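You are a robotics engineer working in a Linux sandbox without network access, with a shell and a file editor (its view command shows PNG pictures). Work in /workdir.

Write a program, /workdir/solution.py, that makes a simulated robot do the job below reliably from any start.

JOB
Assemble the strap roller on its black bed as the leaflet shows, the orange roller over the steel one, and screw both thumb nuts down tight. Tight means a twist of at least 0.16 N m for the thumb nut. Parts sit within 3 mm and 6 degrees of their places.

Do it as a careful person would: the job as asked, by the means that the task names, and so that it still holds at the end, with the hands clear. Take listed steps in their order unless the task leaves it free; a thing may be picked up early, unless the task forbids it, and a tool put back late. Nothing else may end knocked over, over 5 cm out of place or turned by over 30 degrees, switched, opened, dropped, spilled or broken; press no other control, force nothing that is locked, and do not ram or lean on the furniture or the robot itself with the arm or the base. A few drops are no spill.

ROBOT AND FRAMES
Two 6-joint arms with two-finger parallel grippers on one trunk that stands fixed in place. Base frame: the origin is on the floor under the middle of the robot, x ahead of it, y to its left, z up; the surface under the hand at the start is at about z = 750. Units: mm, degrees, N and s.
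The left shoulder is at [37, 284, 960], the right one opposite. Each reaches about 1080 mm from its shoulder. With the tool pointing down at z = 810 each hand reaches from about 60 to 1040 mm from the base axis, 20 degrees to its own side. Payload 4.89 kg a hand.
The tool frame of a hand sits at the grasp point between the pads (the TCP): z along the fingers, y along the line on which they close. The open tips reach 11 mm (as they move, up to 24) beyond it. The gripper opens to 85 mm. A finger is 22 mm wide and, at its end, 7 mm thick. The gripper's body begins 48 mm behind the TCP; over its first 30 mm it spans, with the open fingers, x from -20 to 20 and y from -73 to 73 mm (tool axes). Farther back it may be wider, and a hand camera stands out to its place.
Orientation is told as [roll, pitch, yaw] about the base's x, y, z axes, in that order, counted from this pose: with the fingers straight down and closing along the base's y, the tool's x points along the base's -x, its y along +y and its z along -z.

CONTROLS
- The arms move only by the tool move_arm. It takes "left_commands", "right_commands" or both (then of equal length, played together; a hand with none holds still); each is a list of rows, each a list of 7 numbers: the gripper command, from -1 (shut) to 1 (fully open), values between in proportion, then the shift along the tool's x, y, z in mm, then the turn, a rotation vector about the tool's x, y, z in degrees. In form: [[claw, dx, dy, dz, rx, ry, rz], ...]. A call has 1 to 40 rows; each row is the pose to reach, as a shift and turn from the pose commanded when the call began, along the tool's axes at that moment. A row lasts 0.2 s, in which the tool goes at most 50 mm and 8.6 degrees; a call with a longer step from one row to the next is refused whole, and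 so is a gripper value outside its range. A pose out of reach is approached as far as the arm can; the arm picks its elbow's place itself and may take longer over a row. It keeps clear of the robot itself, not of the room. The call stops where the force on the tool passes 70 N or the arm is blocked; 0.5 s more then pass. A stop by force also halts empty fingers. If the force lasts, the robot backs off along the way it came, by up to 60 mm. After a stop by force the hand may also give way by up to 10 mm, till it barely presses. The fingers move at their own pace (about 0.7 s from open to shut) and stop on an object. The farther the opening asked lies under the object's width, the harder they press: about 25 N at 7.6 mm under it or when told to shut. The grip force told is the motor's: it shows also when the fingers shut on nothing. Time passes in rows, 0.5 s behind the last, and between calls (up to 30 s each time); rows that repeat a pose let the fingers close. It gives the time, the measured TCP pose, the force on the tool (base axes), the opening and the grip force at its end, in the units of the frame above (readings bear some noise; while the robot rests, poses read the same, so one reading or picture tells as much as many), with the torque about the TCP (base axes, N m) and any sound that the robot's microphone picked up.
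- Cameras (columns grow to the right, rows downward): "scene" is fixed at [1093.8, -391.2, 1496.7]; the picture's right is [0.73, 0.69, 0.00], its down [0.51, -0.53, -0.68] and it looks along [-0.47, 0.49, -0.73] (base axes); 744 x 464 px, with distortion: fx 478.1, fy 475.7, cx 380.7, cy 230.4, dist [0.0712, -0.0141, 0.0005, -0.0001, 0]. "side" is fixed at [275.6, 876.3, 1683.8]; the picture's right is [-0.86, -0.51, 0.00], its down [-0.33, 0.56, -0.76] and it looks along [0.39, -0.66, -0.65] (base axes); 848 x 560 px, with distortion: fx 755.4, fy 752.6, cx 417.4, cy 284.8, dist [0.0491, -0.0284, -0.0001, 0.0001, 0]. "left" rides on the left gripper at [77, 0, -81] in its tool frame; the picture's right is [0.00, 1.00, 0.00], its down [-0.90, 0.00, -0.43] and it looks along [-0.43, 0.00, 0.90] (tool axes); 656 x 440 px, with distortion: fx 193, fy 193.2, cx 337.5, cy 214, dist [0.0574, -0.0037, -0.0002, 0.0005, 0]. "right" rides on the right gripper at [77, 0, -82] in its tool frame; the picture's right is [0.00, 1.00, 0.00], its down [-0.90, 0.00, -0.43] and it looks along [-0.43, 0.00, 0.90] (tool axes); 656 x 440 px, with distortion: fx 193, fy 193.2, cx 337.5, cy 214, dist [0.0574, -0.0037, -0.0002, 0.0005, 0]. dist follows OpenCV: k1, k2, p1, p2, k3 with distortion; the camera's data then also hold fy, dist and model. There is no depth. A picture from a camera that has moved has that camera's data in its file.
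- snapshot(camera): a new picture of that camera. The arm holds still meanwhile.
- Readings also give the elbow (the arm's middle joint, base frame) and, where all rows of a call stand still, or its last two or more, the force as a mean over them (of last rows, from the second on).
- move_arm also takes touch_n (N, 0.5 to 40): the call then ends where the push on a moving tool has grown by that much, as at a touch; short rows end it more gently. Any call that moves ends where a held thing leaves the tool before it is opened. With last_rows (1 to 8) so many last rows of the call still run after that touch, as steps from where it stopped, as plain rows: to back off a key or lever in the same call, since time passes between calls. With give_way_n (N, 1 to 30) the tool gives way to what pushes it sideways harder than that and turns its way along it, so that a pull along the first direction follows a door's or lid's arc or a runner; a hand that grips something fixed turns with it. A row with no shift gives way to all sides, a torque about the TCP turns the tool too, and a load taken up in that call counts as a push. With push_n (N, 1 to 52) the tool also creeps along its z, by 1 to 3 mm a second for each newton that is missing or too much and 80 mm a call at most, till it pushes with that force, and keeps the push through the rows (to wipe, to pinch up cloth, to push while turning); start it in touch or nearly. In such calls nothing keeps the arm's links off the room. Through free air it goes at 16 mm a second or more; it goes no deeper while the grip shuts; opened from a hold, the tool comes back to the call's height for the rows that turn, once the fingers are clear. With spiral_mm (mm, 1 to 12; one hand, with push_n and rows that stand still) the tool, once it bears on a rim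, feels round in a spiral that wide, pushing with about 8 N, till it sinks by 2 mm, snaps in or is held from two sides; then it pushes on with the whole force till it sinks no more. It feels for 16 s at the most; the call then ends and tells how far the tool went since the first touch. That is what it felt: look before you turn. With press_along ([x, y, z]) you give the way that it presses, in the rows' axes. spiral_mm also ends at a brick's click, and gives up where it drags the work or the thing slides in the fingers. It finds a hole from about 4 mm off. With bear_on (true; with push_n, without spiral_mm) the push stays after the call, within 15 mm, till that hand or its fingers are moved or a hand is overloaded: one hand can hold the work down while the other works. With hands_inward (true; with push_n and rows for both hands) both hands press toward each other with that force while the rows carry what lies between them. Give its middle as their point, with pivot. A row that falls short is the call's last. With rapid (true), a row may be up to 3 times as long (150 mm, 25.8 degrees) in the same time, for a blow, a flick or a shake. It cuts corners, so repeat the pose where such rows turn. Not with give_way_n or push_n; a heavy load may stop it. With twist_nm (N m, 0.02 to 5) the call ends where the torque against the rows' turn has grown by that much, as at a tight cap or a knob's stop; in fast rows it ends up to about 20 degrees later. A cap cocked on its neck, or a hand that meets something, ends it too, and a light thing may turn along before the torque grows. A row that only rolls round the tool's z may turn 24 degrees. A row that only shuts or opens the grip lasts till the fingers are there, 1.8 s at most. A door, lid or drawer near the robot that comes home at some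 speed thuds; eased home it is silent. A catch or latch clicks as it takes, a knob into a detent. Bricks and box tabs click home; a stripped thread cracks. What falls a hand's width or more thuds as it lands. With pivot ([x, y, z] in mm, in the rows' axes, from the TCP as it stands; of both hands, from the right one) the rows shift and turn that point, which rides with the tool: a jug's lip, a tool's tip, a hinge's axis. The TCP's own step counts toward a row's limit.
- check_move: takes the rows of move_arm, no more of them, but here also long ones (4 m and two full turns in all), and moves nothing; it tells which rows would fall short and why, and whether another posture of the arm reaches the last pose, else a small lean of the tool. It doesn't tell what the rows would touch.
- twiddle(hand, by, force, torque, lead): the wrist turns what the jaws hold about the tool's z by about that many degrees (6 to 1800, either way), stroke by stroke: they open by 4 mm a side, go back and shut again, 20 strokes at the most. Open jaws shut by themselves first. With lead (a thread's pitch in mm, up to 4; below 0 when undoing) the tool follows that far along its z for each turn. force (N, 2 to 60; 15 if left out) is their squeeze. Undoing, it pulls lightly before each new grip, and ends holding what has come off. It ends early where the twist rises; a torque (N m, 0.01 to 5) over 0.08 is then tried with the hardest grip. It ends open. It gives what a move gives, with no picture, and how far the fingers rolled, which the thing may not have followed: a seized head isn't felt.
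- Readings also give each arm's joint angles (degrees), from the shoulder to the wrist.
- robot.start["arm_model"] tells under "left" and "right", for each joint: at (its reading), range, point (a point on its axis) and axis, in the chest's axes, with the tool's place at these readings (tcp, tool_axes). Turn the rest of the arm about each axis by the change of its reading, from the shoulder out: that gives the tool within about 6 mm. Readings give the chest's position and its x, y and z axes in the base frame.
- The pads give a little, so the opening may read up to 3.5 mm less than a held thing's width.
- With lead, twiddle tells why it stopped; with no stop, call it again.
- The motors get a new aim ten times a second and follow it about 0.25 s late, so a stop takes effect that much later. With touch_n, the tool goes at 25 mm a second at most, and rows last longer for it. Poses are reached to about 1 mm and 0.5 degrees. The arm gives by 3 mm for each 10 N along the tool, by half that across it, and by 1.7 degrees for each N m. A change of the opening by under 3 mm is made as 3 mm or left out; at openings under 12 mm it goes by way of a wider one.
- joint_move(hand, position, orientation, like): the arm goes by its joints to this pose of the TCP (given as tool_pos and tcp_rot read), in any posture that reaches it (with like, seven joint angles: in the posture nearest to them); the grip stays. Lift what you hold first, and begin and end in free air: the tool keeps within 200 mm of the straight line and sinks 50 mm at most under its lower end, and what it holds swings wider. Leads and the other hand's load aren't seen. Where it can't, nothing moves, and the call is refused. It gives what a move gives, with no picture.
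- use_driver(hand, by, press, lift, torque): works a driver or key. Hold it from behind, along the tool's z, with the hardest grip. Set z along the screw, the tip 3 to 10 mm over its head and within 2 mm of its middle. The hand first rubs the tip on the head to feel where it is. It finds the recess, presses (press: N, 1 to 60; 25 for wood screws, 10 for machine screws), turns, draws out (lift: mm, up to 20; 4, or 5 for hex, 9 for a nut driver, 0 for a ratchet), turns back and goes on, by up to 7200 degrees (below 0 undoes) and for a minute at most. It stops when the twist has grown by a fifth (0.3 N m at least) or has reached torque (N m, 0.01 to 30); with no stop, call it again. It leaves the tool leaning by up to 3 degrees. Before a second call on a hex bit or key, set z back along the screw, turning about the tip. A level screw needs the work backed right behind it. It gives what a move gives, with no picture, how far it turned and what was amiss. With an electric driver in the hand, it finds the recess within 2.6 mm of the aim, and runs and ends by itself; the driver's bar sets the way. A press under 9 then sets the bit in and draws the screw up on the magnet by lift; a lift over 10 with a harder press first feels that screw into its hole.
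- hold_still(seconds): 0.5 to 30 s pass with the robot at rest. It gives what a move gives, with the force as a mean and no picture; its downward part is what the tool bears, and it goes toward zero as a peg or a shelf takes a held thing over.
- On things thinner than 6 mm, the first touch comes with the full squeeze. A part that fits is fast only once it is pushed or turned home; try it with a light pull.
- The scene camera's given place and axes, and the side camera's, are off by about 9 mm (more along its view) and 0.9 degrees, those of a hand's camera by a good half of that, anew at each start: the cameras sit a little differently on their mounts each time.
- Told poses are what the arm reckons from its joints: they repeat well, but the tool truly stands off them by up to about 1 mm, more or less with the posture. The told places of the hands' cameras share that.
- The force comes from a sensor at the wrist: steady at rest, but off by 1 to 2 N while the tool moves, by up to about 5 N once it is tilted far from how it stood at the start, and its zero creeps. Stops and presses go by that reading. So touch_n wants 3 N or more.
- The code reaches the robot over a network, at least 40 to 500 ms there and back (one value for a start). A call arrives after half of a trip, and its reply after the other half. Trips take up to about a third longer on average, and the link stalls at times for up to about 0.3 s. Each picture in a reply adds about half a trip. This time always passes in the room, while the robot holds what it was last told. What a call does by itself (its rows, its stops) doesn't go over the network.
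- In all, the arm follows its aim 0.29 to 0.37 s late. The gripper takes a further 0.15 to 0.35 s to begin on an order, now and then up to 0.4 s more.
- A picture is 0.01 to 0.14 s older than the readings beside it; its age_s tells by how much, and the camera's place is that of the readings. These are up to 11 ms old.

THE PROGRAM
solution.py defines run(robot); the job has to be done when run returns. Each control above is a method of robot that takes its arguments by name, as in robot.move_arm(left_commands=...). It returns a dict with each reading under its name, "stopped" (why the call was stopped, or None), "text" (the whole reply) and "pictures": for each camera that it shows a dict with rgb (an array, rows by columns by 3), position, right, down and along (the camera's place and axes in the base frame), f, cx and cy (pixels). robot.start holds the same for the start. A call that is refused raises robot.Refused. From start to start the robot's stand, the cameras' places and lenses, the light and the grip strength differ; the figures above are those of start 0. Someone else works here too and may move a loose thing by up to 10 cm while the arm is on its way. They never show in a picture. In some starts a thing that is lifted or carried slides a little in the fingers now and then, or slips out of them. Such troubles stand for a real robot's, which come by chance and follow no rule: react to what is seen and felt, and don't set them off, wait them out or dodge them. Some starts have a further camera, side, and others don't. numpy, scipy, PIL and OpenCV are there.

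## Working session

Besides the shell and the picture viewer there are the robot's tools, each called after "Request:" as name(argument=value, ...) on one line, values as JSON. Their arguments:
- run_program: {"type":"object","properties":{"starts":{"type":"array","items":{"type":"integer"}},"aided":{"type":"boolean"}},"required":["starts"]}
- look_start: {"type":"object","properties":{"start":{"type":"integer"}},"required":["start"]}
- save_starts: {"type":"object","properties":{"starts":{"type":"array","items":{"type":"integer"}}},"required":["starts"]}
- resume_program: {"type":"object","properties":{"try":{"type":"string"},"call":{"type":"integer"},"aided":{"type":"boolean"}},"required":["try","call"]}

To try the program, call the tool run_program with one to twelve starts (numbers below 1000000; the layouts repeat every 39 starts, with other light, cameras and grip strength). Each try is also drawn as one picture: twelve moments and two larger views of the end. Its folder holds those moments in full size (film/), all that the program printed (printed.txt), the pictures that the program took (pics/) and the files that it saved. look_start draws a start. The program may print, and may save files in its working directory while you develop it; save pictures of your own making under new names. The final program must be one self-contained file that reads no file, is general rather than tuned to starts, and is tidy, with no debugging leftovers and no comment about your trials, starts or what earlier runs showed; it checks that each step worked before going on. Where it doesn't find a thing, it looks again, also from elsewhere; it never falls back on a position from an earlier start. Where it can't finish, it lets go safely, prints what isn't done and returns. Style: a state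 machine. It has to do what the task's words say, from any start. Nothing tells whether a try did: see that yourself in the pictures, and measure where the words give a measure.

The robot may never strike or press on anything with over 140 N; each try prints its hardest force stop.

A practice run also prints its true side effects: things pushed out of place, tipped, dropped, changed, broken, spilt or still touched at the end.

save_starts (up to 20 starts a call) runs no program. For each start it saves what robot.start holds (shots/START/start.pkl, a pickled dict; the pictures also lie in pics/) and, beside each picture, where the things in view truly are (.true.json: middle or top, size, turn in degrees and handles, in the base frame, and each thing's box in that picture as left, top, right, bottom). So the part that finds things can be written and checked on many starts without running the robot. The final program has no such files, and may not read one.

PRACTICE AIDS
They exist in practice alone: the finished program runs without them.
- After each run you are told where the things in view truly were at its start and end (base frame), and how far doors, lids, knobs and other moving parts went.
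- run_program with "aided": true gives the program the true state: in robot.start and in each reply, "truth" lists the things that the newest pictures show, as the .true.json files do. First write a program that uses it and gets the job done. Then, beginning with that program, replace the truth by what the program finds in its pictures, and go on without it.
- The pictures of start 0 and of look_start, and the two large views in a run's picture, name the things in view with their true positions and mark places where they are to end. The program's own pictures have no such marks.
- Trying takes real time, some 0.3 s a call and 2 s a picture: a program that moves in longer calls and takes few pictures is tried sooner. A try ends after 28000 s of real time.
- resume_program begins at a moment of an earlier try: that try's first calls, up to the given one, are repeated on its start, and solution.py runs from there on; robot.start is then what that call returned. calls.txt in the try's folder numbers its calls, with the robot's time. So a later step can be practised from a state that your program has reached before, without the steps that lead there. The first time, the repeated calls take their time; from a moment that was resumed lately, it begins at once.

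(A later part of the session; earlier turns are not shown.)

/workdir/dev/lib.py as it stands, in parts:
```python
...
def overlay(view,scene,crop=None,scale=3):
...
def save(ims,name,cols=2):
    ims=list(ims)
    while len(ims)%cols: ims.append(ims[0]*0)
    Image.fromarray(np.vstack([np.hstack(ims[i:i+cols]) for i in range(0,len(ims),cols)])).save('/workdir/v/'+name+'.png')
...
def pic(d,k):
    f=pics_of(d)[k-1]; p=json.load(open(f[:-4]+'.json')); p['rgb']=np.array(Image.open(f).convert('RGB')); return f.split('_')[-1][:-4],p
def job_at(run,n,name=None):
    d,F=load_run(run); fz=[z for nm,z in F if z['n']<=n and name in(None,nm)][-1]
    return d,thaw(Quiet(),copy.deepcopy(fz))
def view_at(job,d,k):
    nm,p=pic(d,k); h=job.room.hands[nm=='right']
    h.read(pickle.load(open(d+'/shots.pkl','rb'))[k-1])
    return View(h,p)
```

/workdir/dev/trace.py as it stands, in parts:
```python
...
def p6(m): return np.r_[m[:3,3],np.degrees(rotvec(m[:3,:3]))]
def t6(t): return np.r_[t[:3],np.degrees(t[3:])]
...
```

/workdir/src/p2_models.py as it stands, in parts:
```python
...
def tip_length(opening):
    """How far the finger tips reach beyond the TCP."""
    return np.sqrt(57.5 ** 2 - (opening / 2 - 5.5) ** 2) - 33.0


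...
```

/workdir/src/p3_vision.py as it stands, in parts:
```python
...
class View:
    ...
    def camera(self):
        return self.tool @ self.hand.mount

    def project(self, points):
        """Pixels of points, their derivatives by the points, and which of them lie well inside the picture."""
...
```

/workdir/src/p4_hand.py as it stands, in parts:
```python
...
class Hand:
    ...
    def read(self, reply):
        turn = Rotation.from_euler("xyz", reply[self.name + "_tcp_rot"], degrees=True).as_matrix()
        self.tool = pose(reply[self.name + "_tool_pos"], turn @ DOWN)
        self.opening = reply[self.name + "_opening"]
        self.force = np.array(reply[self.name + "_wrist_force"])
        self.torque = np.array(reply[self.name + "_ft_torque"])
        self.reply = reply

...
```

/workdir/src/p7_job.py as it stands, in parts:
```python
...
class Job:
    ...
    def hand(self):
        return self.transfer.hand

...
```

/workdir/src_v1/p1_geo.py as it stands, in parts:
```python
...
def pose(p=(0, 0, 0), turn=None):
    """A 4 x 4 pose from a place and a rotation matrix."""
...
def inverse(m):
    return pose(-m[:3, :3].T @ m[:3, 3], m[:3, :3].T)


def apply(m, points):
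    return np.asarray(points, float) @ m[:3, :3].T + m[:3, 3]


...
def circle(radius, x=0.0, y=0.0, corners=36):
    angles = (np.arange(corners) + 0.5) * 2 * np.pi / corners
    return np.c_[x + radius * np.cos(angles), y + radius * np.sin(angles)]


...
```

View /workdir/runs/014_start18/film.png

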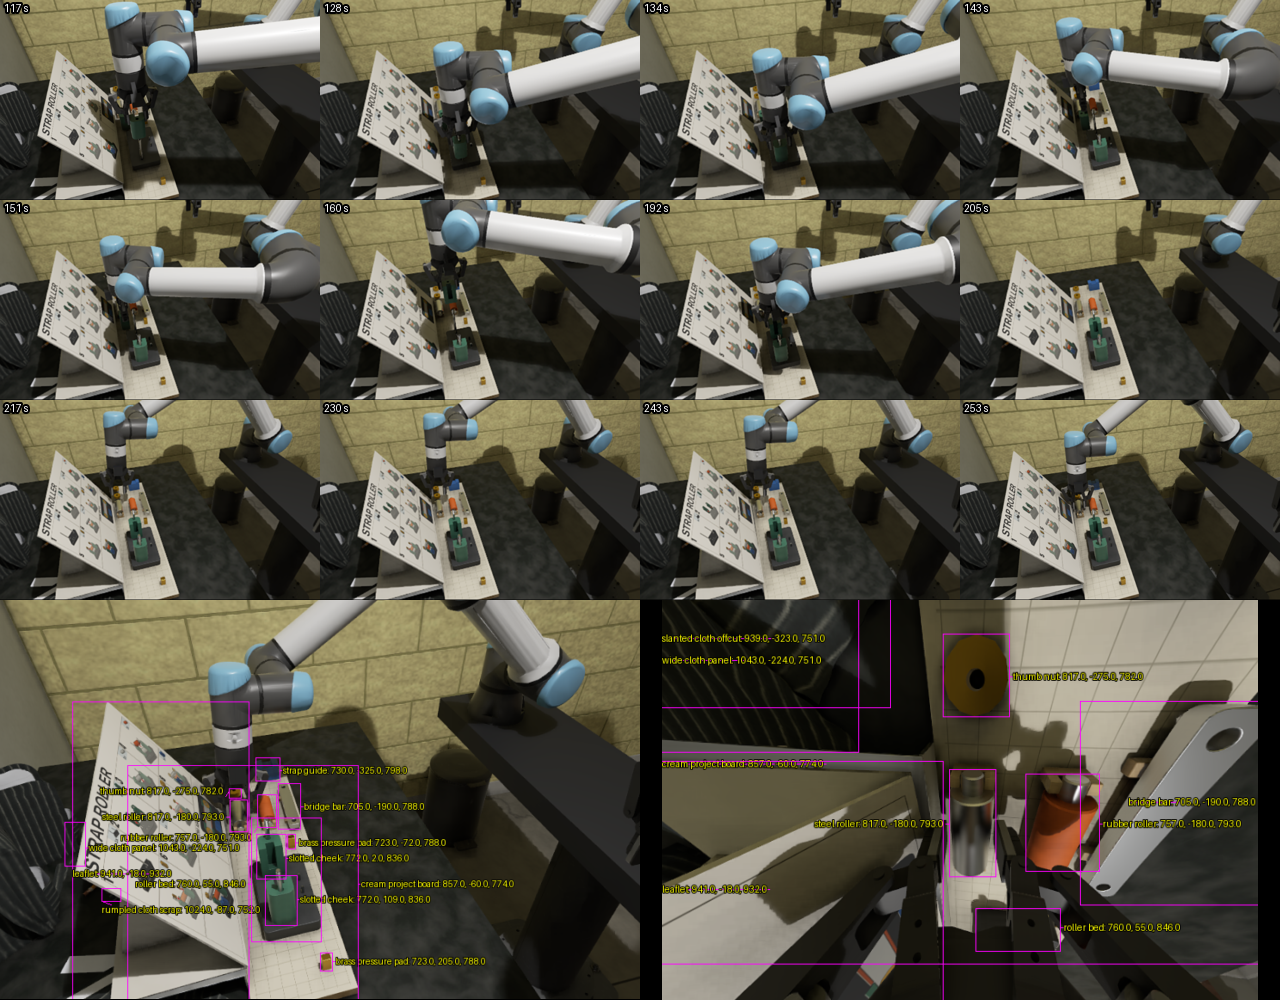

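```bash
cd /workdir; ls runs/014_start18/pics | head -30; python3 - <<'E'
import json,glob
for f in glob.glob('shots/18/pics/*scene*.true.json'):
    for t in json.load(open(f))['things']:
        if t['name'] in('leaflet','cream project board','steel roller'): print(t)
E
cat > dev/t11.py <<'E'
exec(open('/workdir/dev/lib.py').read())
d,job=job_at(14,95,'grasp')
v=view_at(job,d,5)
print(p6(v.tool),v.hand.name)
job.room.board.kind.shape
im=overlay(v,job.room.things,None,3)
save([im],'a',1)
E
python3 dev/t11.py
```

```text
090_left.json
090_left.png
094_left.json
094_left.png
103_left.json
103_left.png
117_left.json
117_left.png
122_right.json
122_right.png
130_right.json
130_right.png
138_right.json
138_right.png
146_right.json
146_right.png
{'name': 'steel roller', 'centre': [817.0, -180.0, 793.0], 'size': [30.0, 30.0, 97.0], 'yaw': -166.0, 'tilt': 90, 'foot_top_z': [778.0, 808.0], 'box': [267, 232, 286, 268]}
{'name': 'cream project board', 'centre': [858.0, -60.0, 774.0], 'size': [620.0, 345.0, 49.0], 'yaw': -90.0, 'tilt': 0, 'foot_top_z': [750.0, 799.0], 'box': [136, 192, 416, 469]}
[ 810.7  -191.    861.9  -120.44  120.82    1.82] right
```

View /workdir/v/a.png

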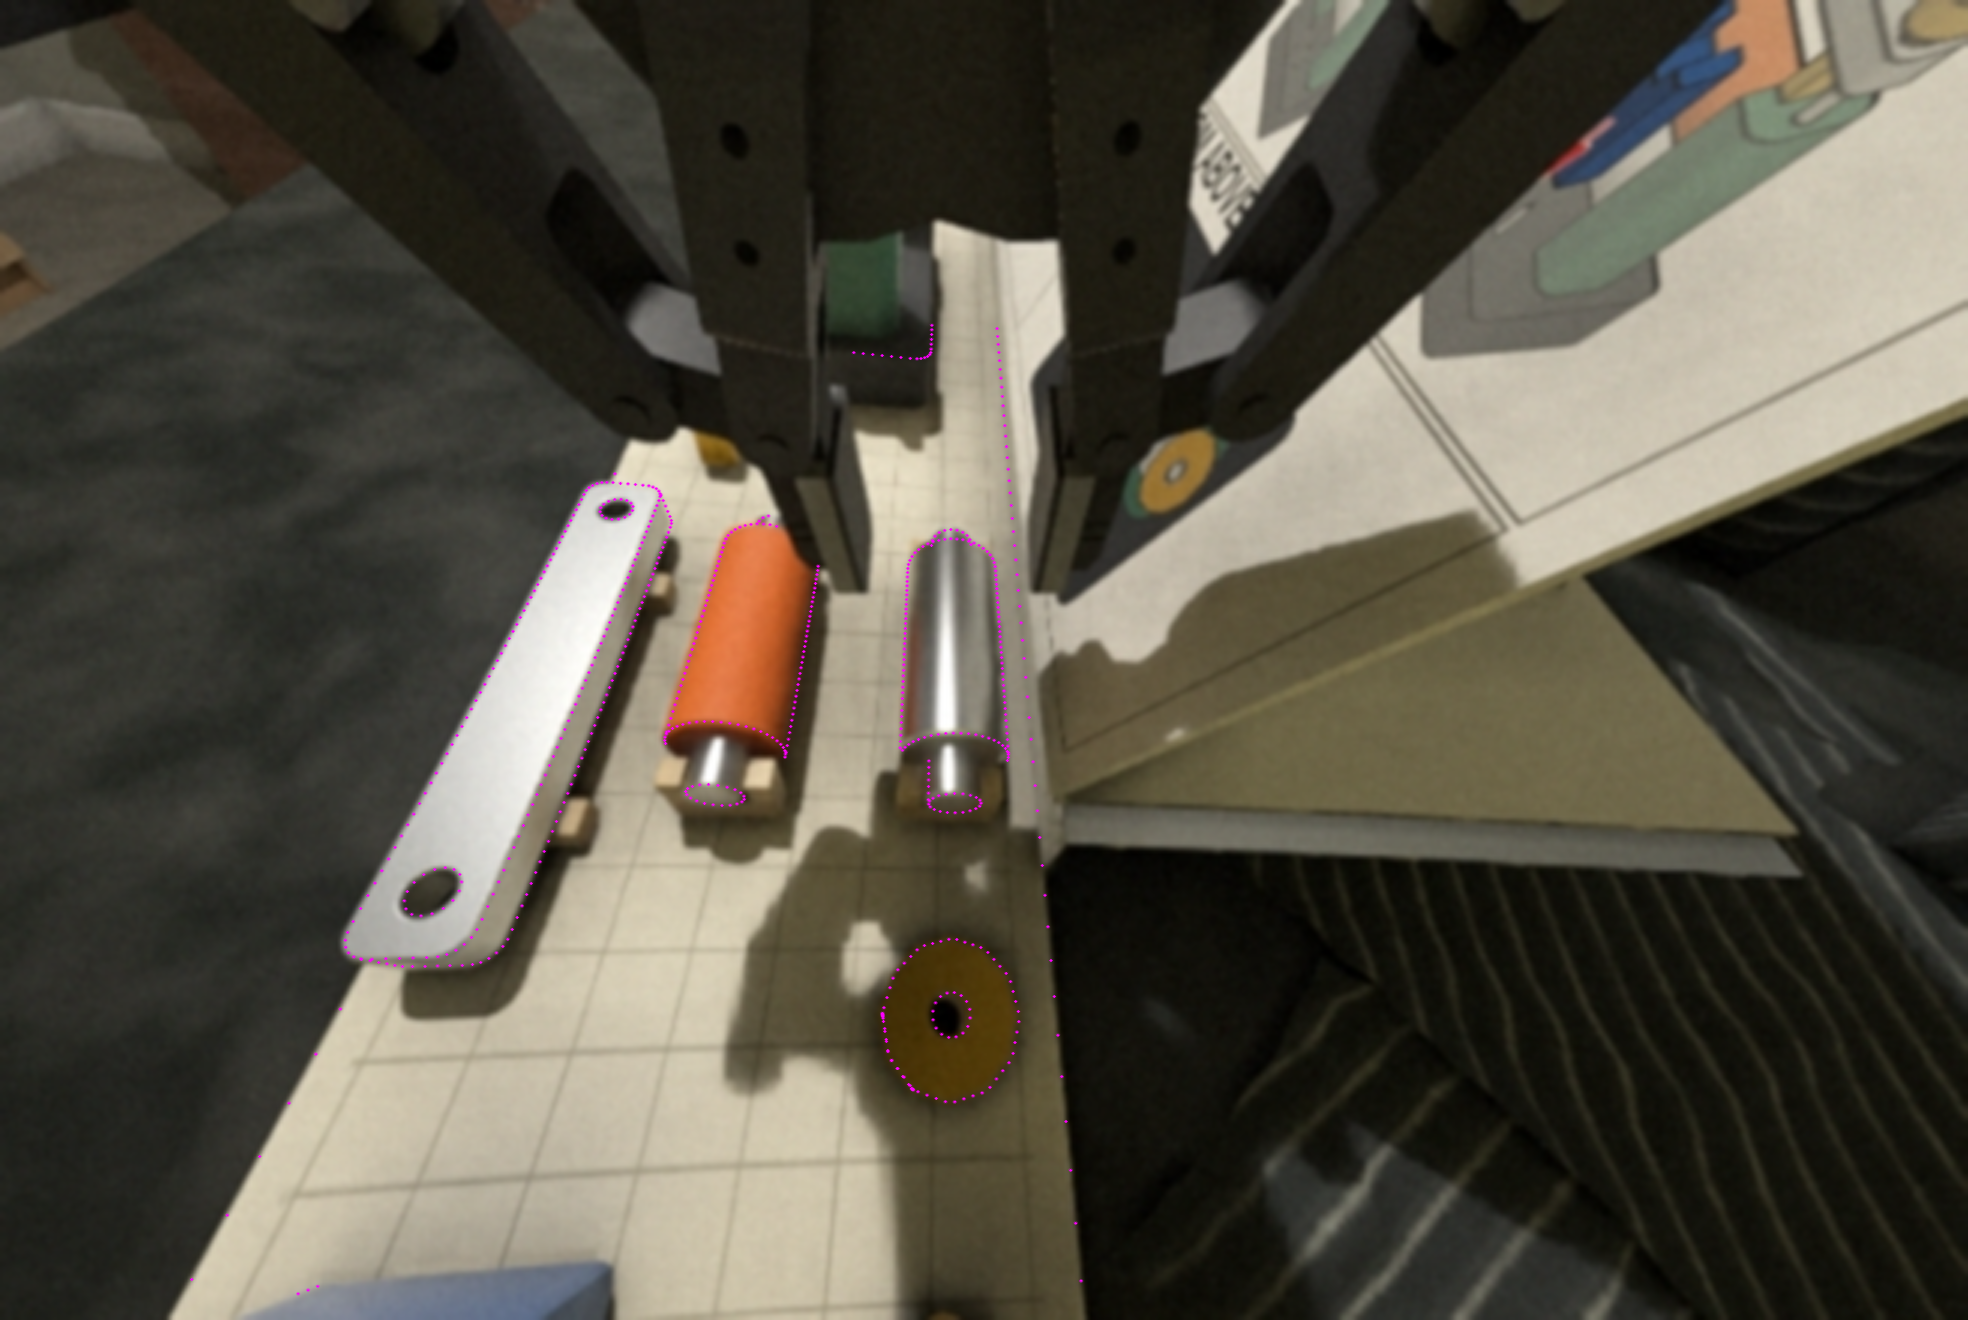

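```bash
cd /workdir; cat > dev/t11.py <<'E'
exec(open('/workdir/dev/lib.py').read())
ims=[]
for k,n in ((5,95),(8,116)):
    d,job=job_at(14,n,'grasp')
    v=view_at(job,d,k); B=pose([760,55,774])
    S=8
    im=cv2.resize(np.clip(pic(d,k)[1]['rgb']*1.3,0,255).astype(np.uint8),None,fx=S,fy=S,interpolation=cv2.INTER_CUBIC)
    for (x,z),c in (((78,0),(255,0,0)),((82,0),(255,0,0)),((78,25),(0,0,255)),((82,25),(0,0,255)),((80.5+20*np.tan(np.radians(36.1)),45),(0,255,0))):
        P=apply(B,[(x,y,z) for y in np.arange(-295,-200,5)])
        for u in v.project(P)[0]: cv2.circle(im,(int((u[0]+.5)*S),int((u[1]+.5)*S)),2,c,-1)
    ims.append(np.ascontiguousarray(im[135*S:260*S,270*S:370*S][::-1,::-1]))
save(ims,'a',2)
E
python3 dev/t11.py
```

```text
(no output)
```

View /workdir/v/a.png

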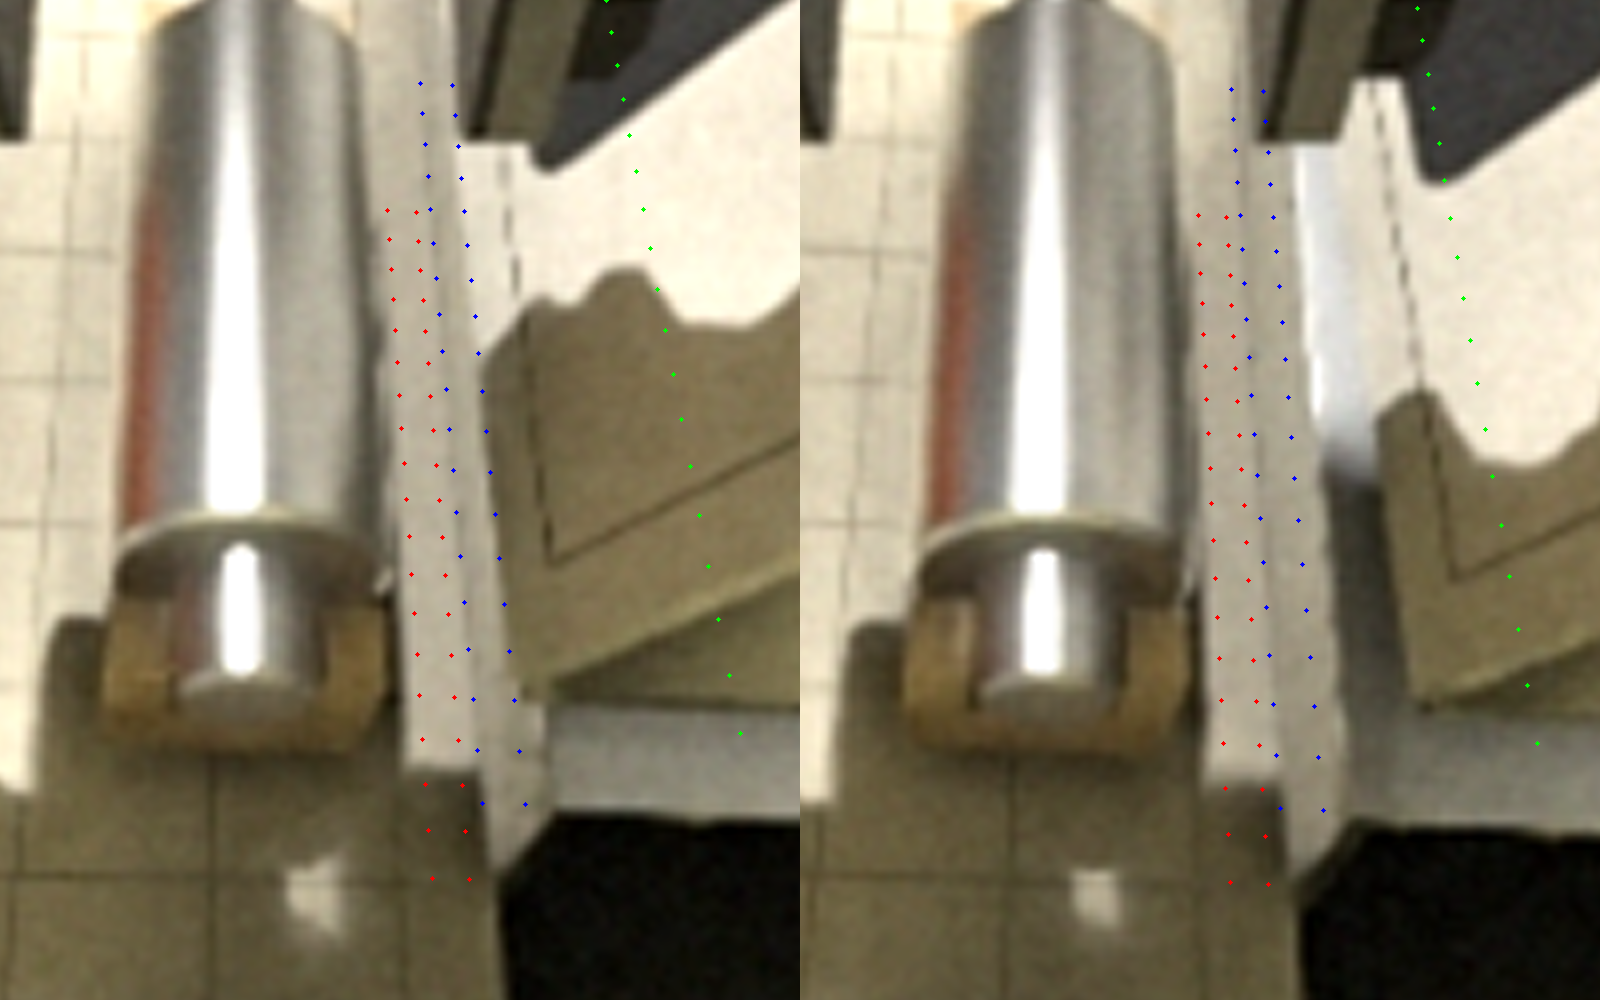

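```bash
cd /workdir; cat > dev/t11.py <<'E'
exec(open('/workdir/dev/lib.py').read())
ims=[]
d,job=job_at(11,61)
B=pose([760,55,774])
for k in range(1,18):
  try: v=view_at(job,d,k)
  except Exception as e: break
  for yy in (-285,135):
    c,_,ins=v.project(apply(B,[(80,yy,10)])); dist=np.linalg.norm(v.camera[:3,3]-apply(B,(80,yy,10)))
    if not ins[0] or dist>300: continue
    print(k,yy,dist,apply(inverse(B),v.camera[:3,3]))
    S=10; u0,v0=c[0].astype(int); R=25
    if u0<R or v0<R or u0>656-R or v0>440-R: continue
    im=cv2.resize(np.clip(pic(d,k)[1]['rgb']*1.1,0,255).astype(np.uint8),None,fx=S,fy=S,interpolation=cv2.INTER_CUBIC)
    for (x,z),c in (((76,0),(255,0,0)),((84,0),(255,0,0)),((84,25),(0,0,255))):
        P=apply(B,[(x,y,z) for y in yy+np.arange(-10,11,5)])
        for u in v.project(P)[0]: cv2.circle(im,(int((u[0]+.5)*S),int((u[1]+.5)*S)),2,c,-1)
    ims.append(np.ascontiguousarray(im[(v0-R)*S:(v0+R)*S,(u0-R)*S:(u0+R)*S][::-1,::-1]))
save(ims[:12],'a',4)
E
python3 dev/t11.py
```

```text
5 135 280.9455046967589 [ -1.27  77.58 272.73]
9 135 280.511989371487 [ -3.13  77.82 271.74]
13 -285 270.3911071343543 [ -74.44 -242.5   227.84]
14 -285 279.0767649608465 [ -74.74 -367.4   227.14]
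15 135 227.5578863974958 [ 45.72 205.99 223.47]
```

View /workdir/v/a.png

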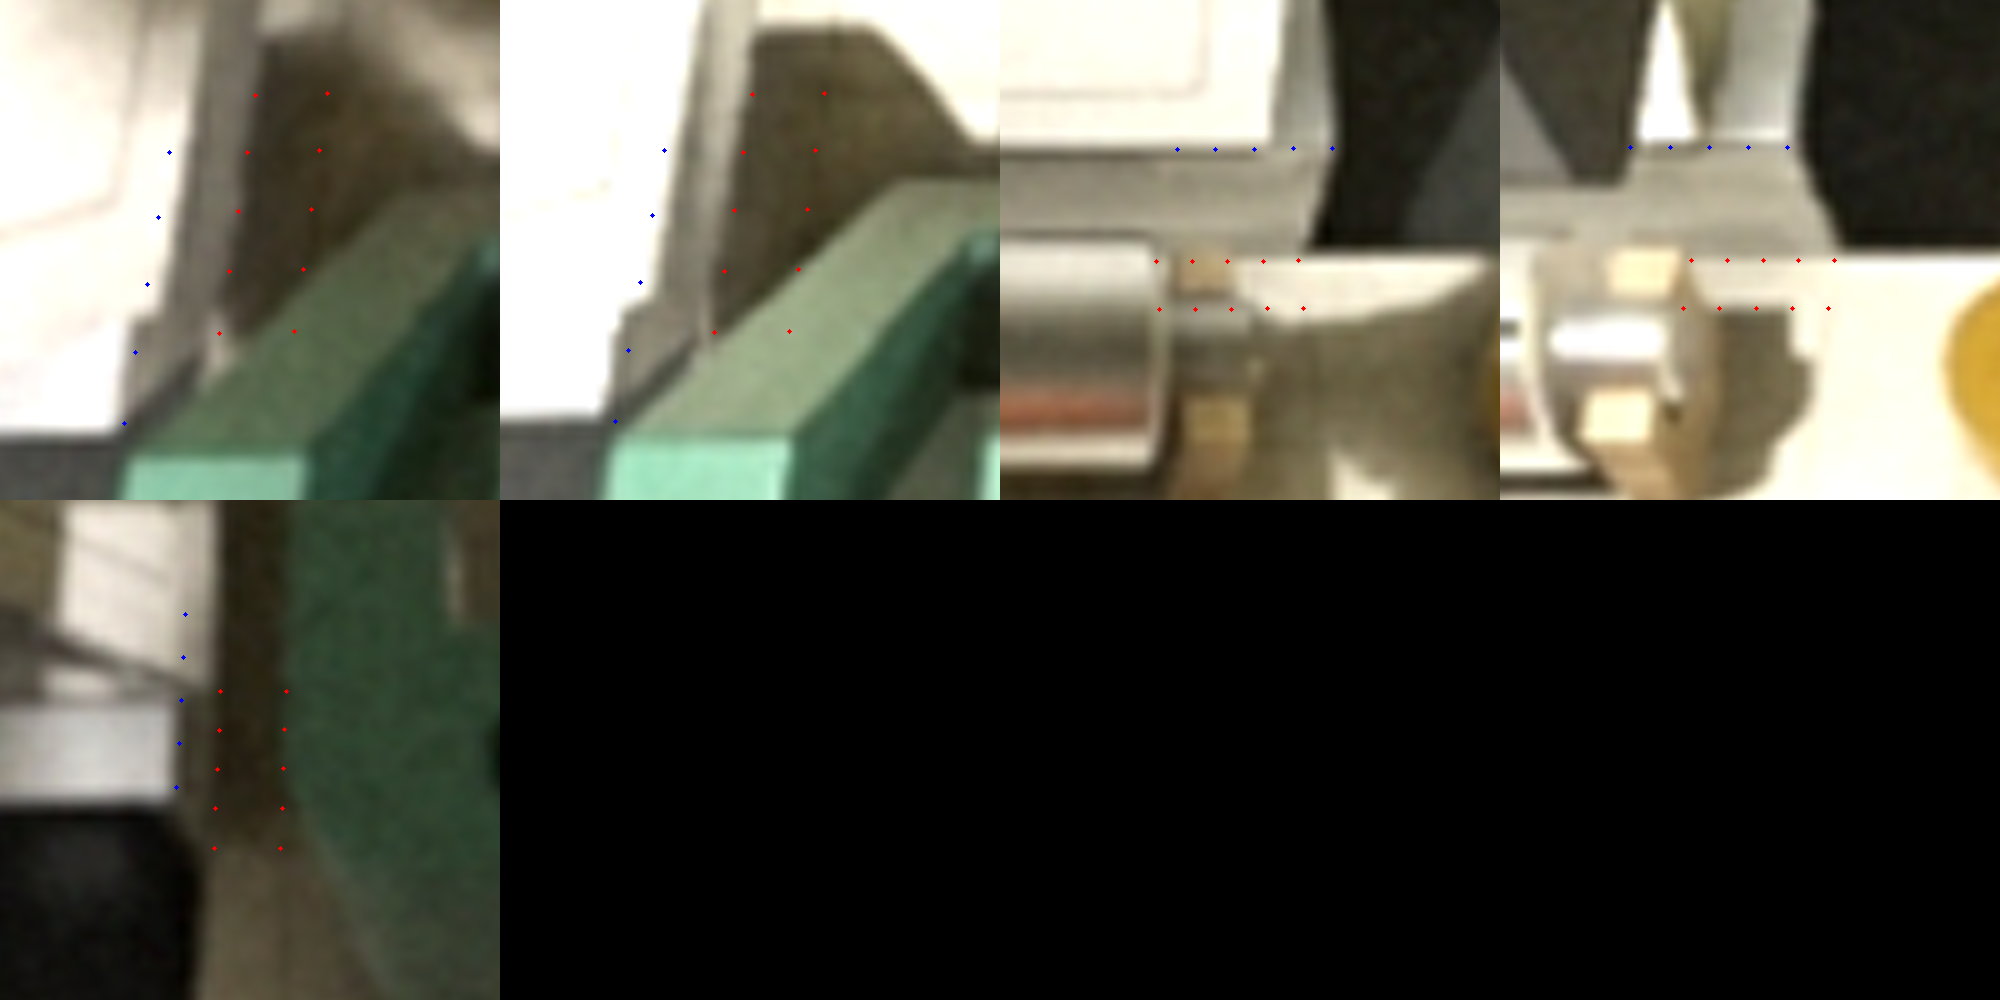

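```bash
cd /workdir; cat > dev/t11.py <<'E'
exec(open('/workdir/dev/lib.py').read())
ims=[]
d,job=job_at(14,95,'grasp'); k=5
v=view_at(job,d,k); S=10
half=v.hand.opening/2; tip=tip_length(v.hand.opening); print(half,tip)
for xp in (11,-11):
    g=(pic(d,k)[1]['rgb']/255.)**0.5*255
    im=cv2.resize(g.astype(np.uint8),None,fx=S,fy=S,interpolation=cv2.INTER_CUBIC)
    P=np.array([(xp,half+a,tip-b) for a in range(0,40,5) for b in range(0,60,5)])
    for p,u in zip(P,v.project(apply(v.tool,P))[0]):
        big=abs((p[1]-half)%10)<.1 and abs((tip-p[2])%10)<.1
        cv2.circle(im,(int((u[0]+.5)*S),int((u[1]+.5)*S)),3 if big else 2,(255,0,0) if big else (0,255,0),-1)
    ims.append(np.ascontiguousarray(im[225*S:335*S,360*S:460*S][::-1,::-1]))
save(ims,'a',2)
E
python3 dev/t11.py
```

```text
18.4 23.034275225079874
```

View /workdir/v/a.png

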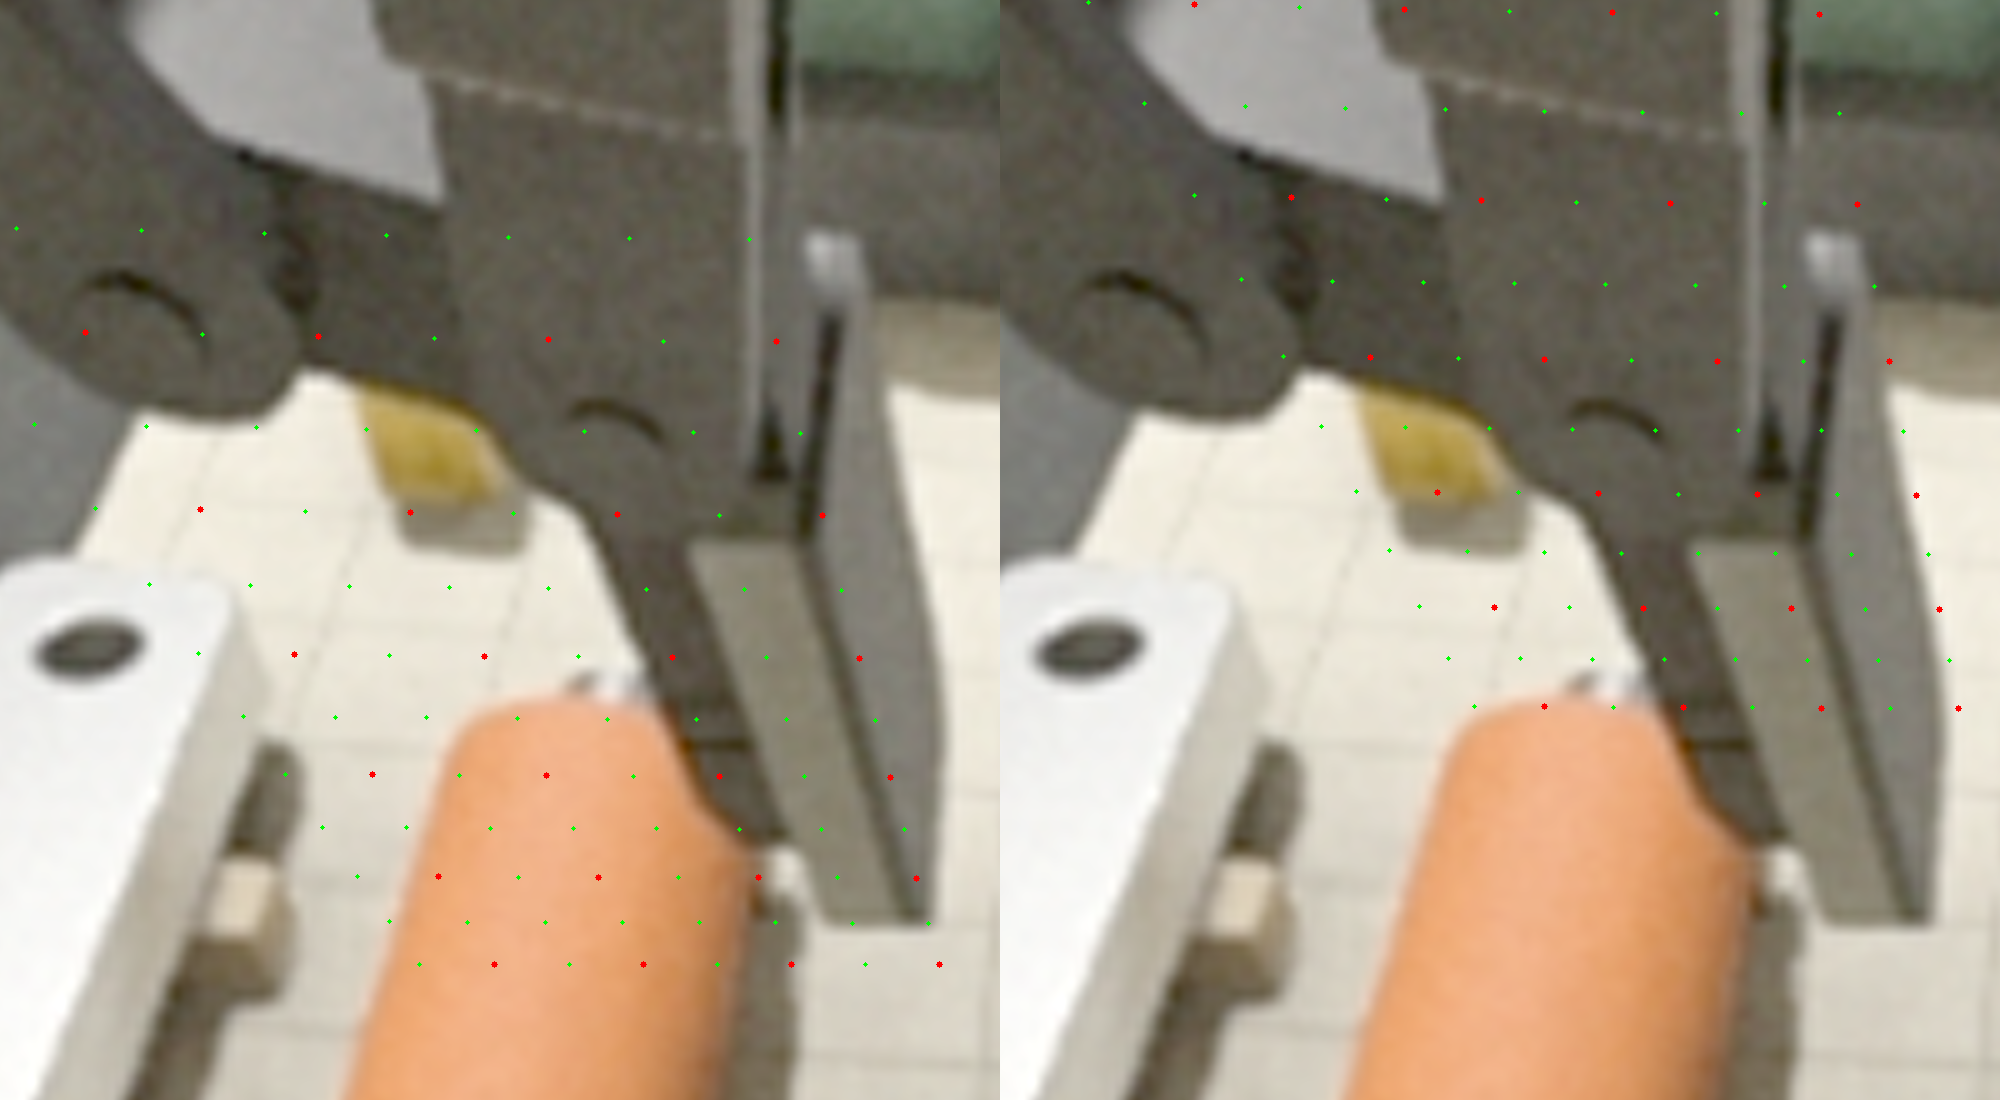

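```bash
cd /workdir; cat > dev/t11.py <<'E'
exec(open('/workdir/dev/lib.py').read())
ims=[]
for run,n,k in ((11,61,7),(11,61,3),(14,95,2),(14,95,3)):
    d,job=job_at(run,n)
    v=view_at(job,d,k); S=10
    half=v.hand.opening/2; tip=tip_length(v.hand.opening); print(half,tip,v.hand.name,t6(v.hand.mount_error))
    g=(pic(d,k)[1]['rgb']/255.)**0.5*255
    im=cv2.resize(g.astype(np.uint8),None,fx=S,fy=S,interpolation=cv2.INTER_CUBIC)
    for xp,c in ((11,(255,0,0)),(-11,(0,0,255))):
        P=np.array([(xp,half+a,tip-b) for a in (0,7) for b in (0,5,10,20,30,37.5)])
        U=v.project(apply(v.tool,P))[0]
        for u in U: cv2.circle(im,(int((u[0]+.5)*S),int((u[1]+.5)*S)),3,c,-1)
    u0,v0=U.mean(0).astype(int)
    ims.append(np.ascontiguousarray(im[(v0-55)*S:(v0+35)*S,(u0-20)*S:(u0+30)*S][::-1,::-1]))
save(ims,'a',4)
E
python3 dev/t11.py
```

```text
42.55 10.972121850099526 right [-2.3  -3.37 -9.08 -0.44  0.64 -0.  ]
42.55 10.972121850099526 left [ 1.38 -2.63 -2.   -0.09  0.43  0.42]
28.8 19.56767067314282 left [ 1.38 -2.63 -2.   -0.09  0.43  0.42]
20.95 22.385444838874413 left [ 1.38 -2.63 -2.   -0.09  0.43  0.42]
```

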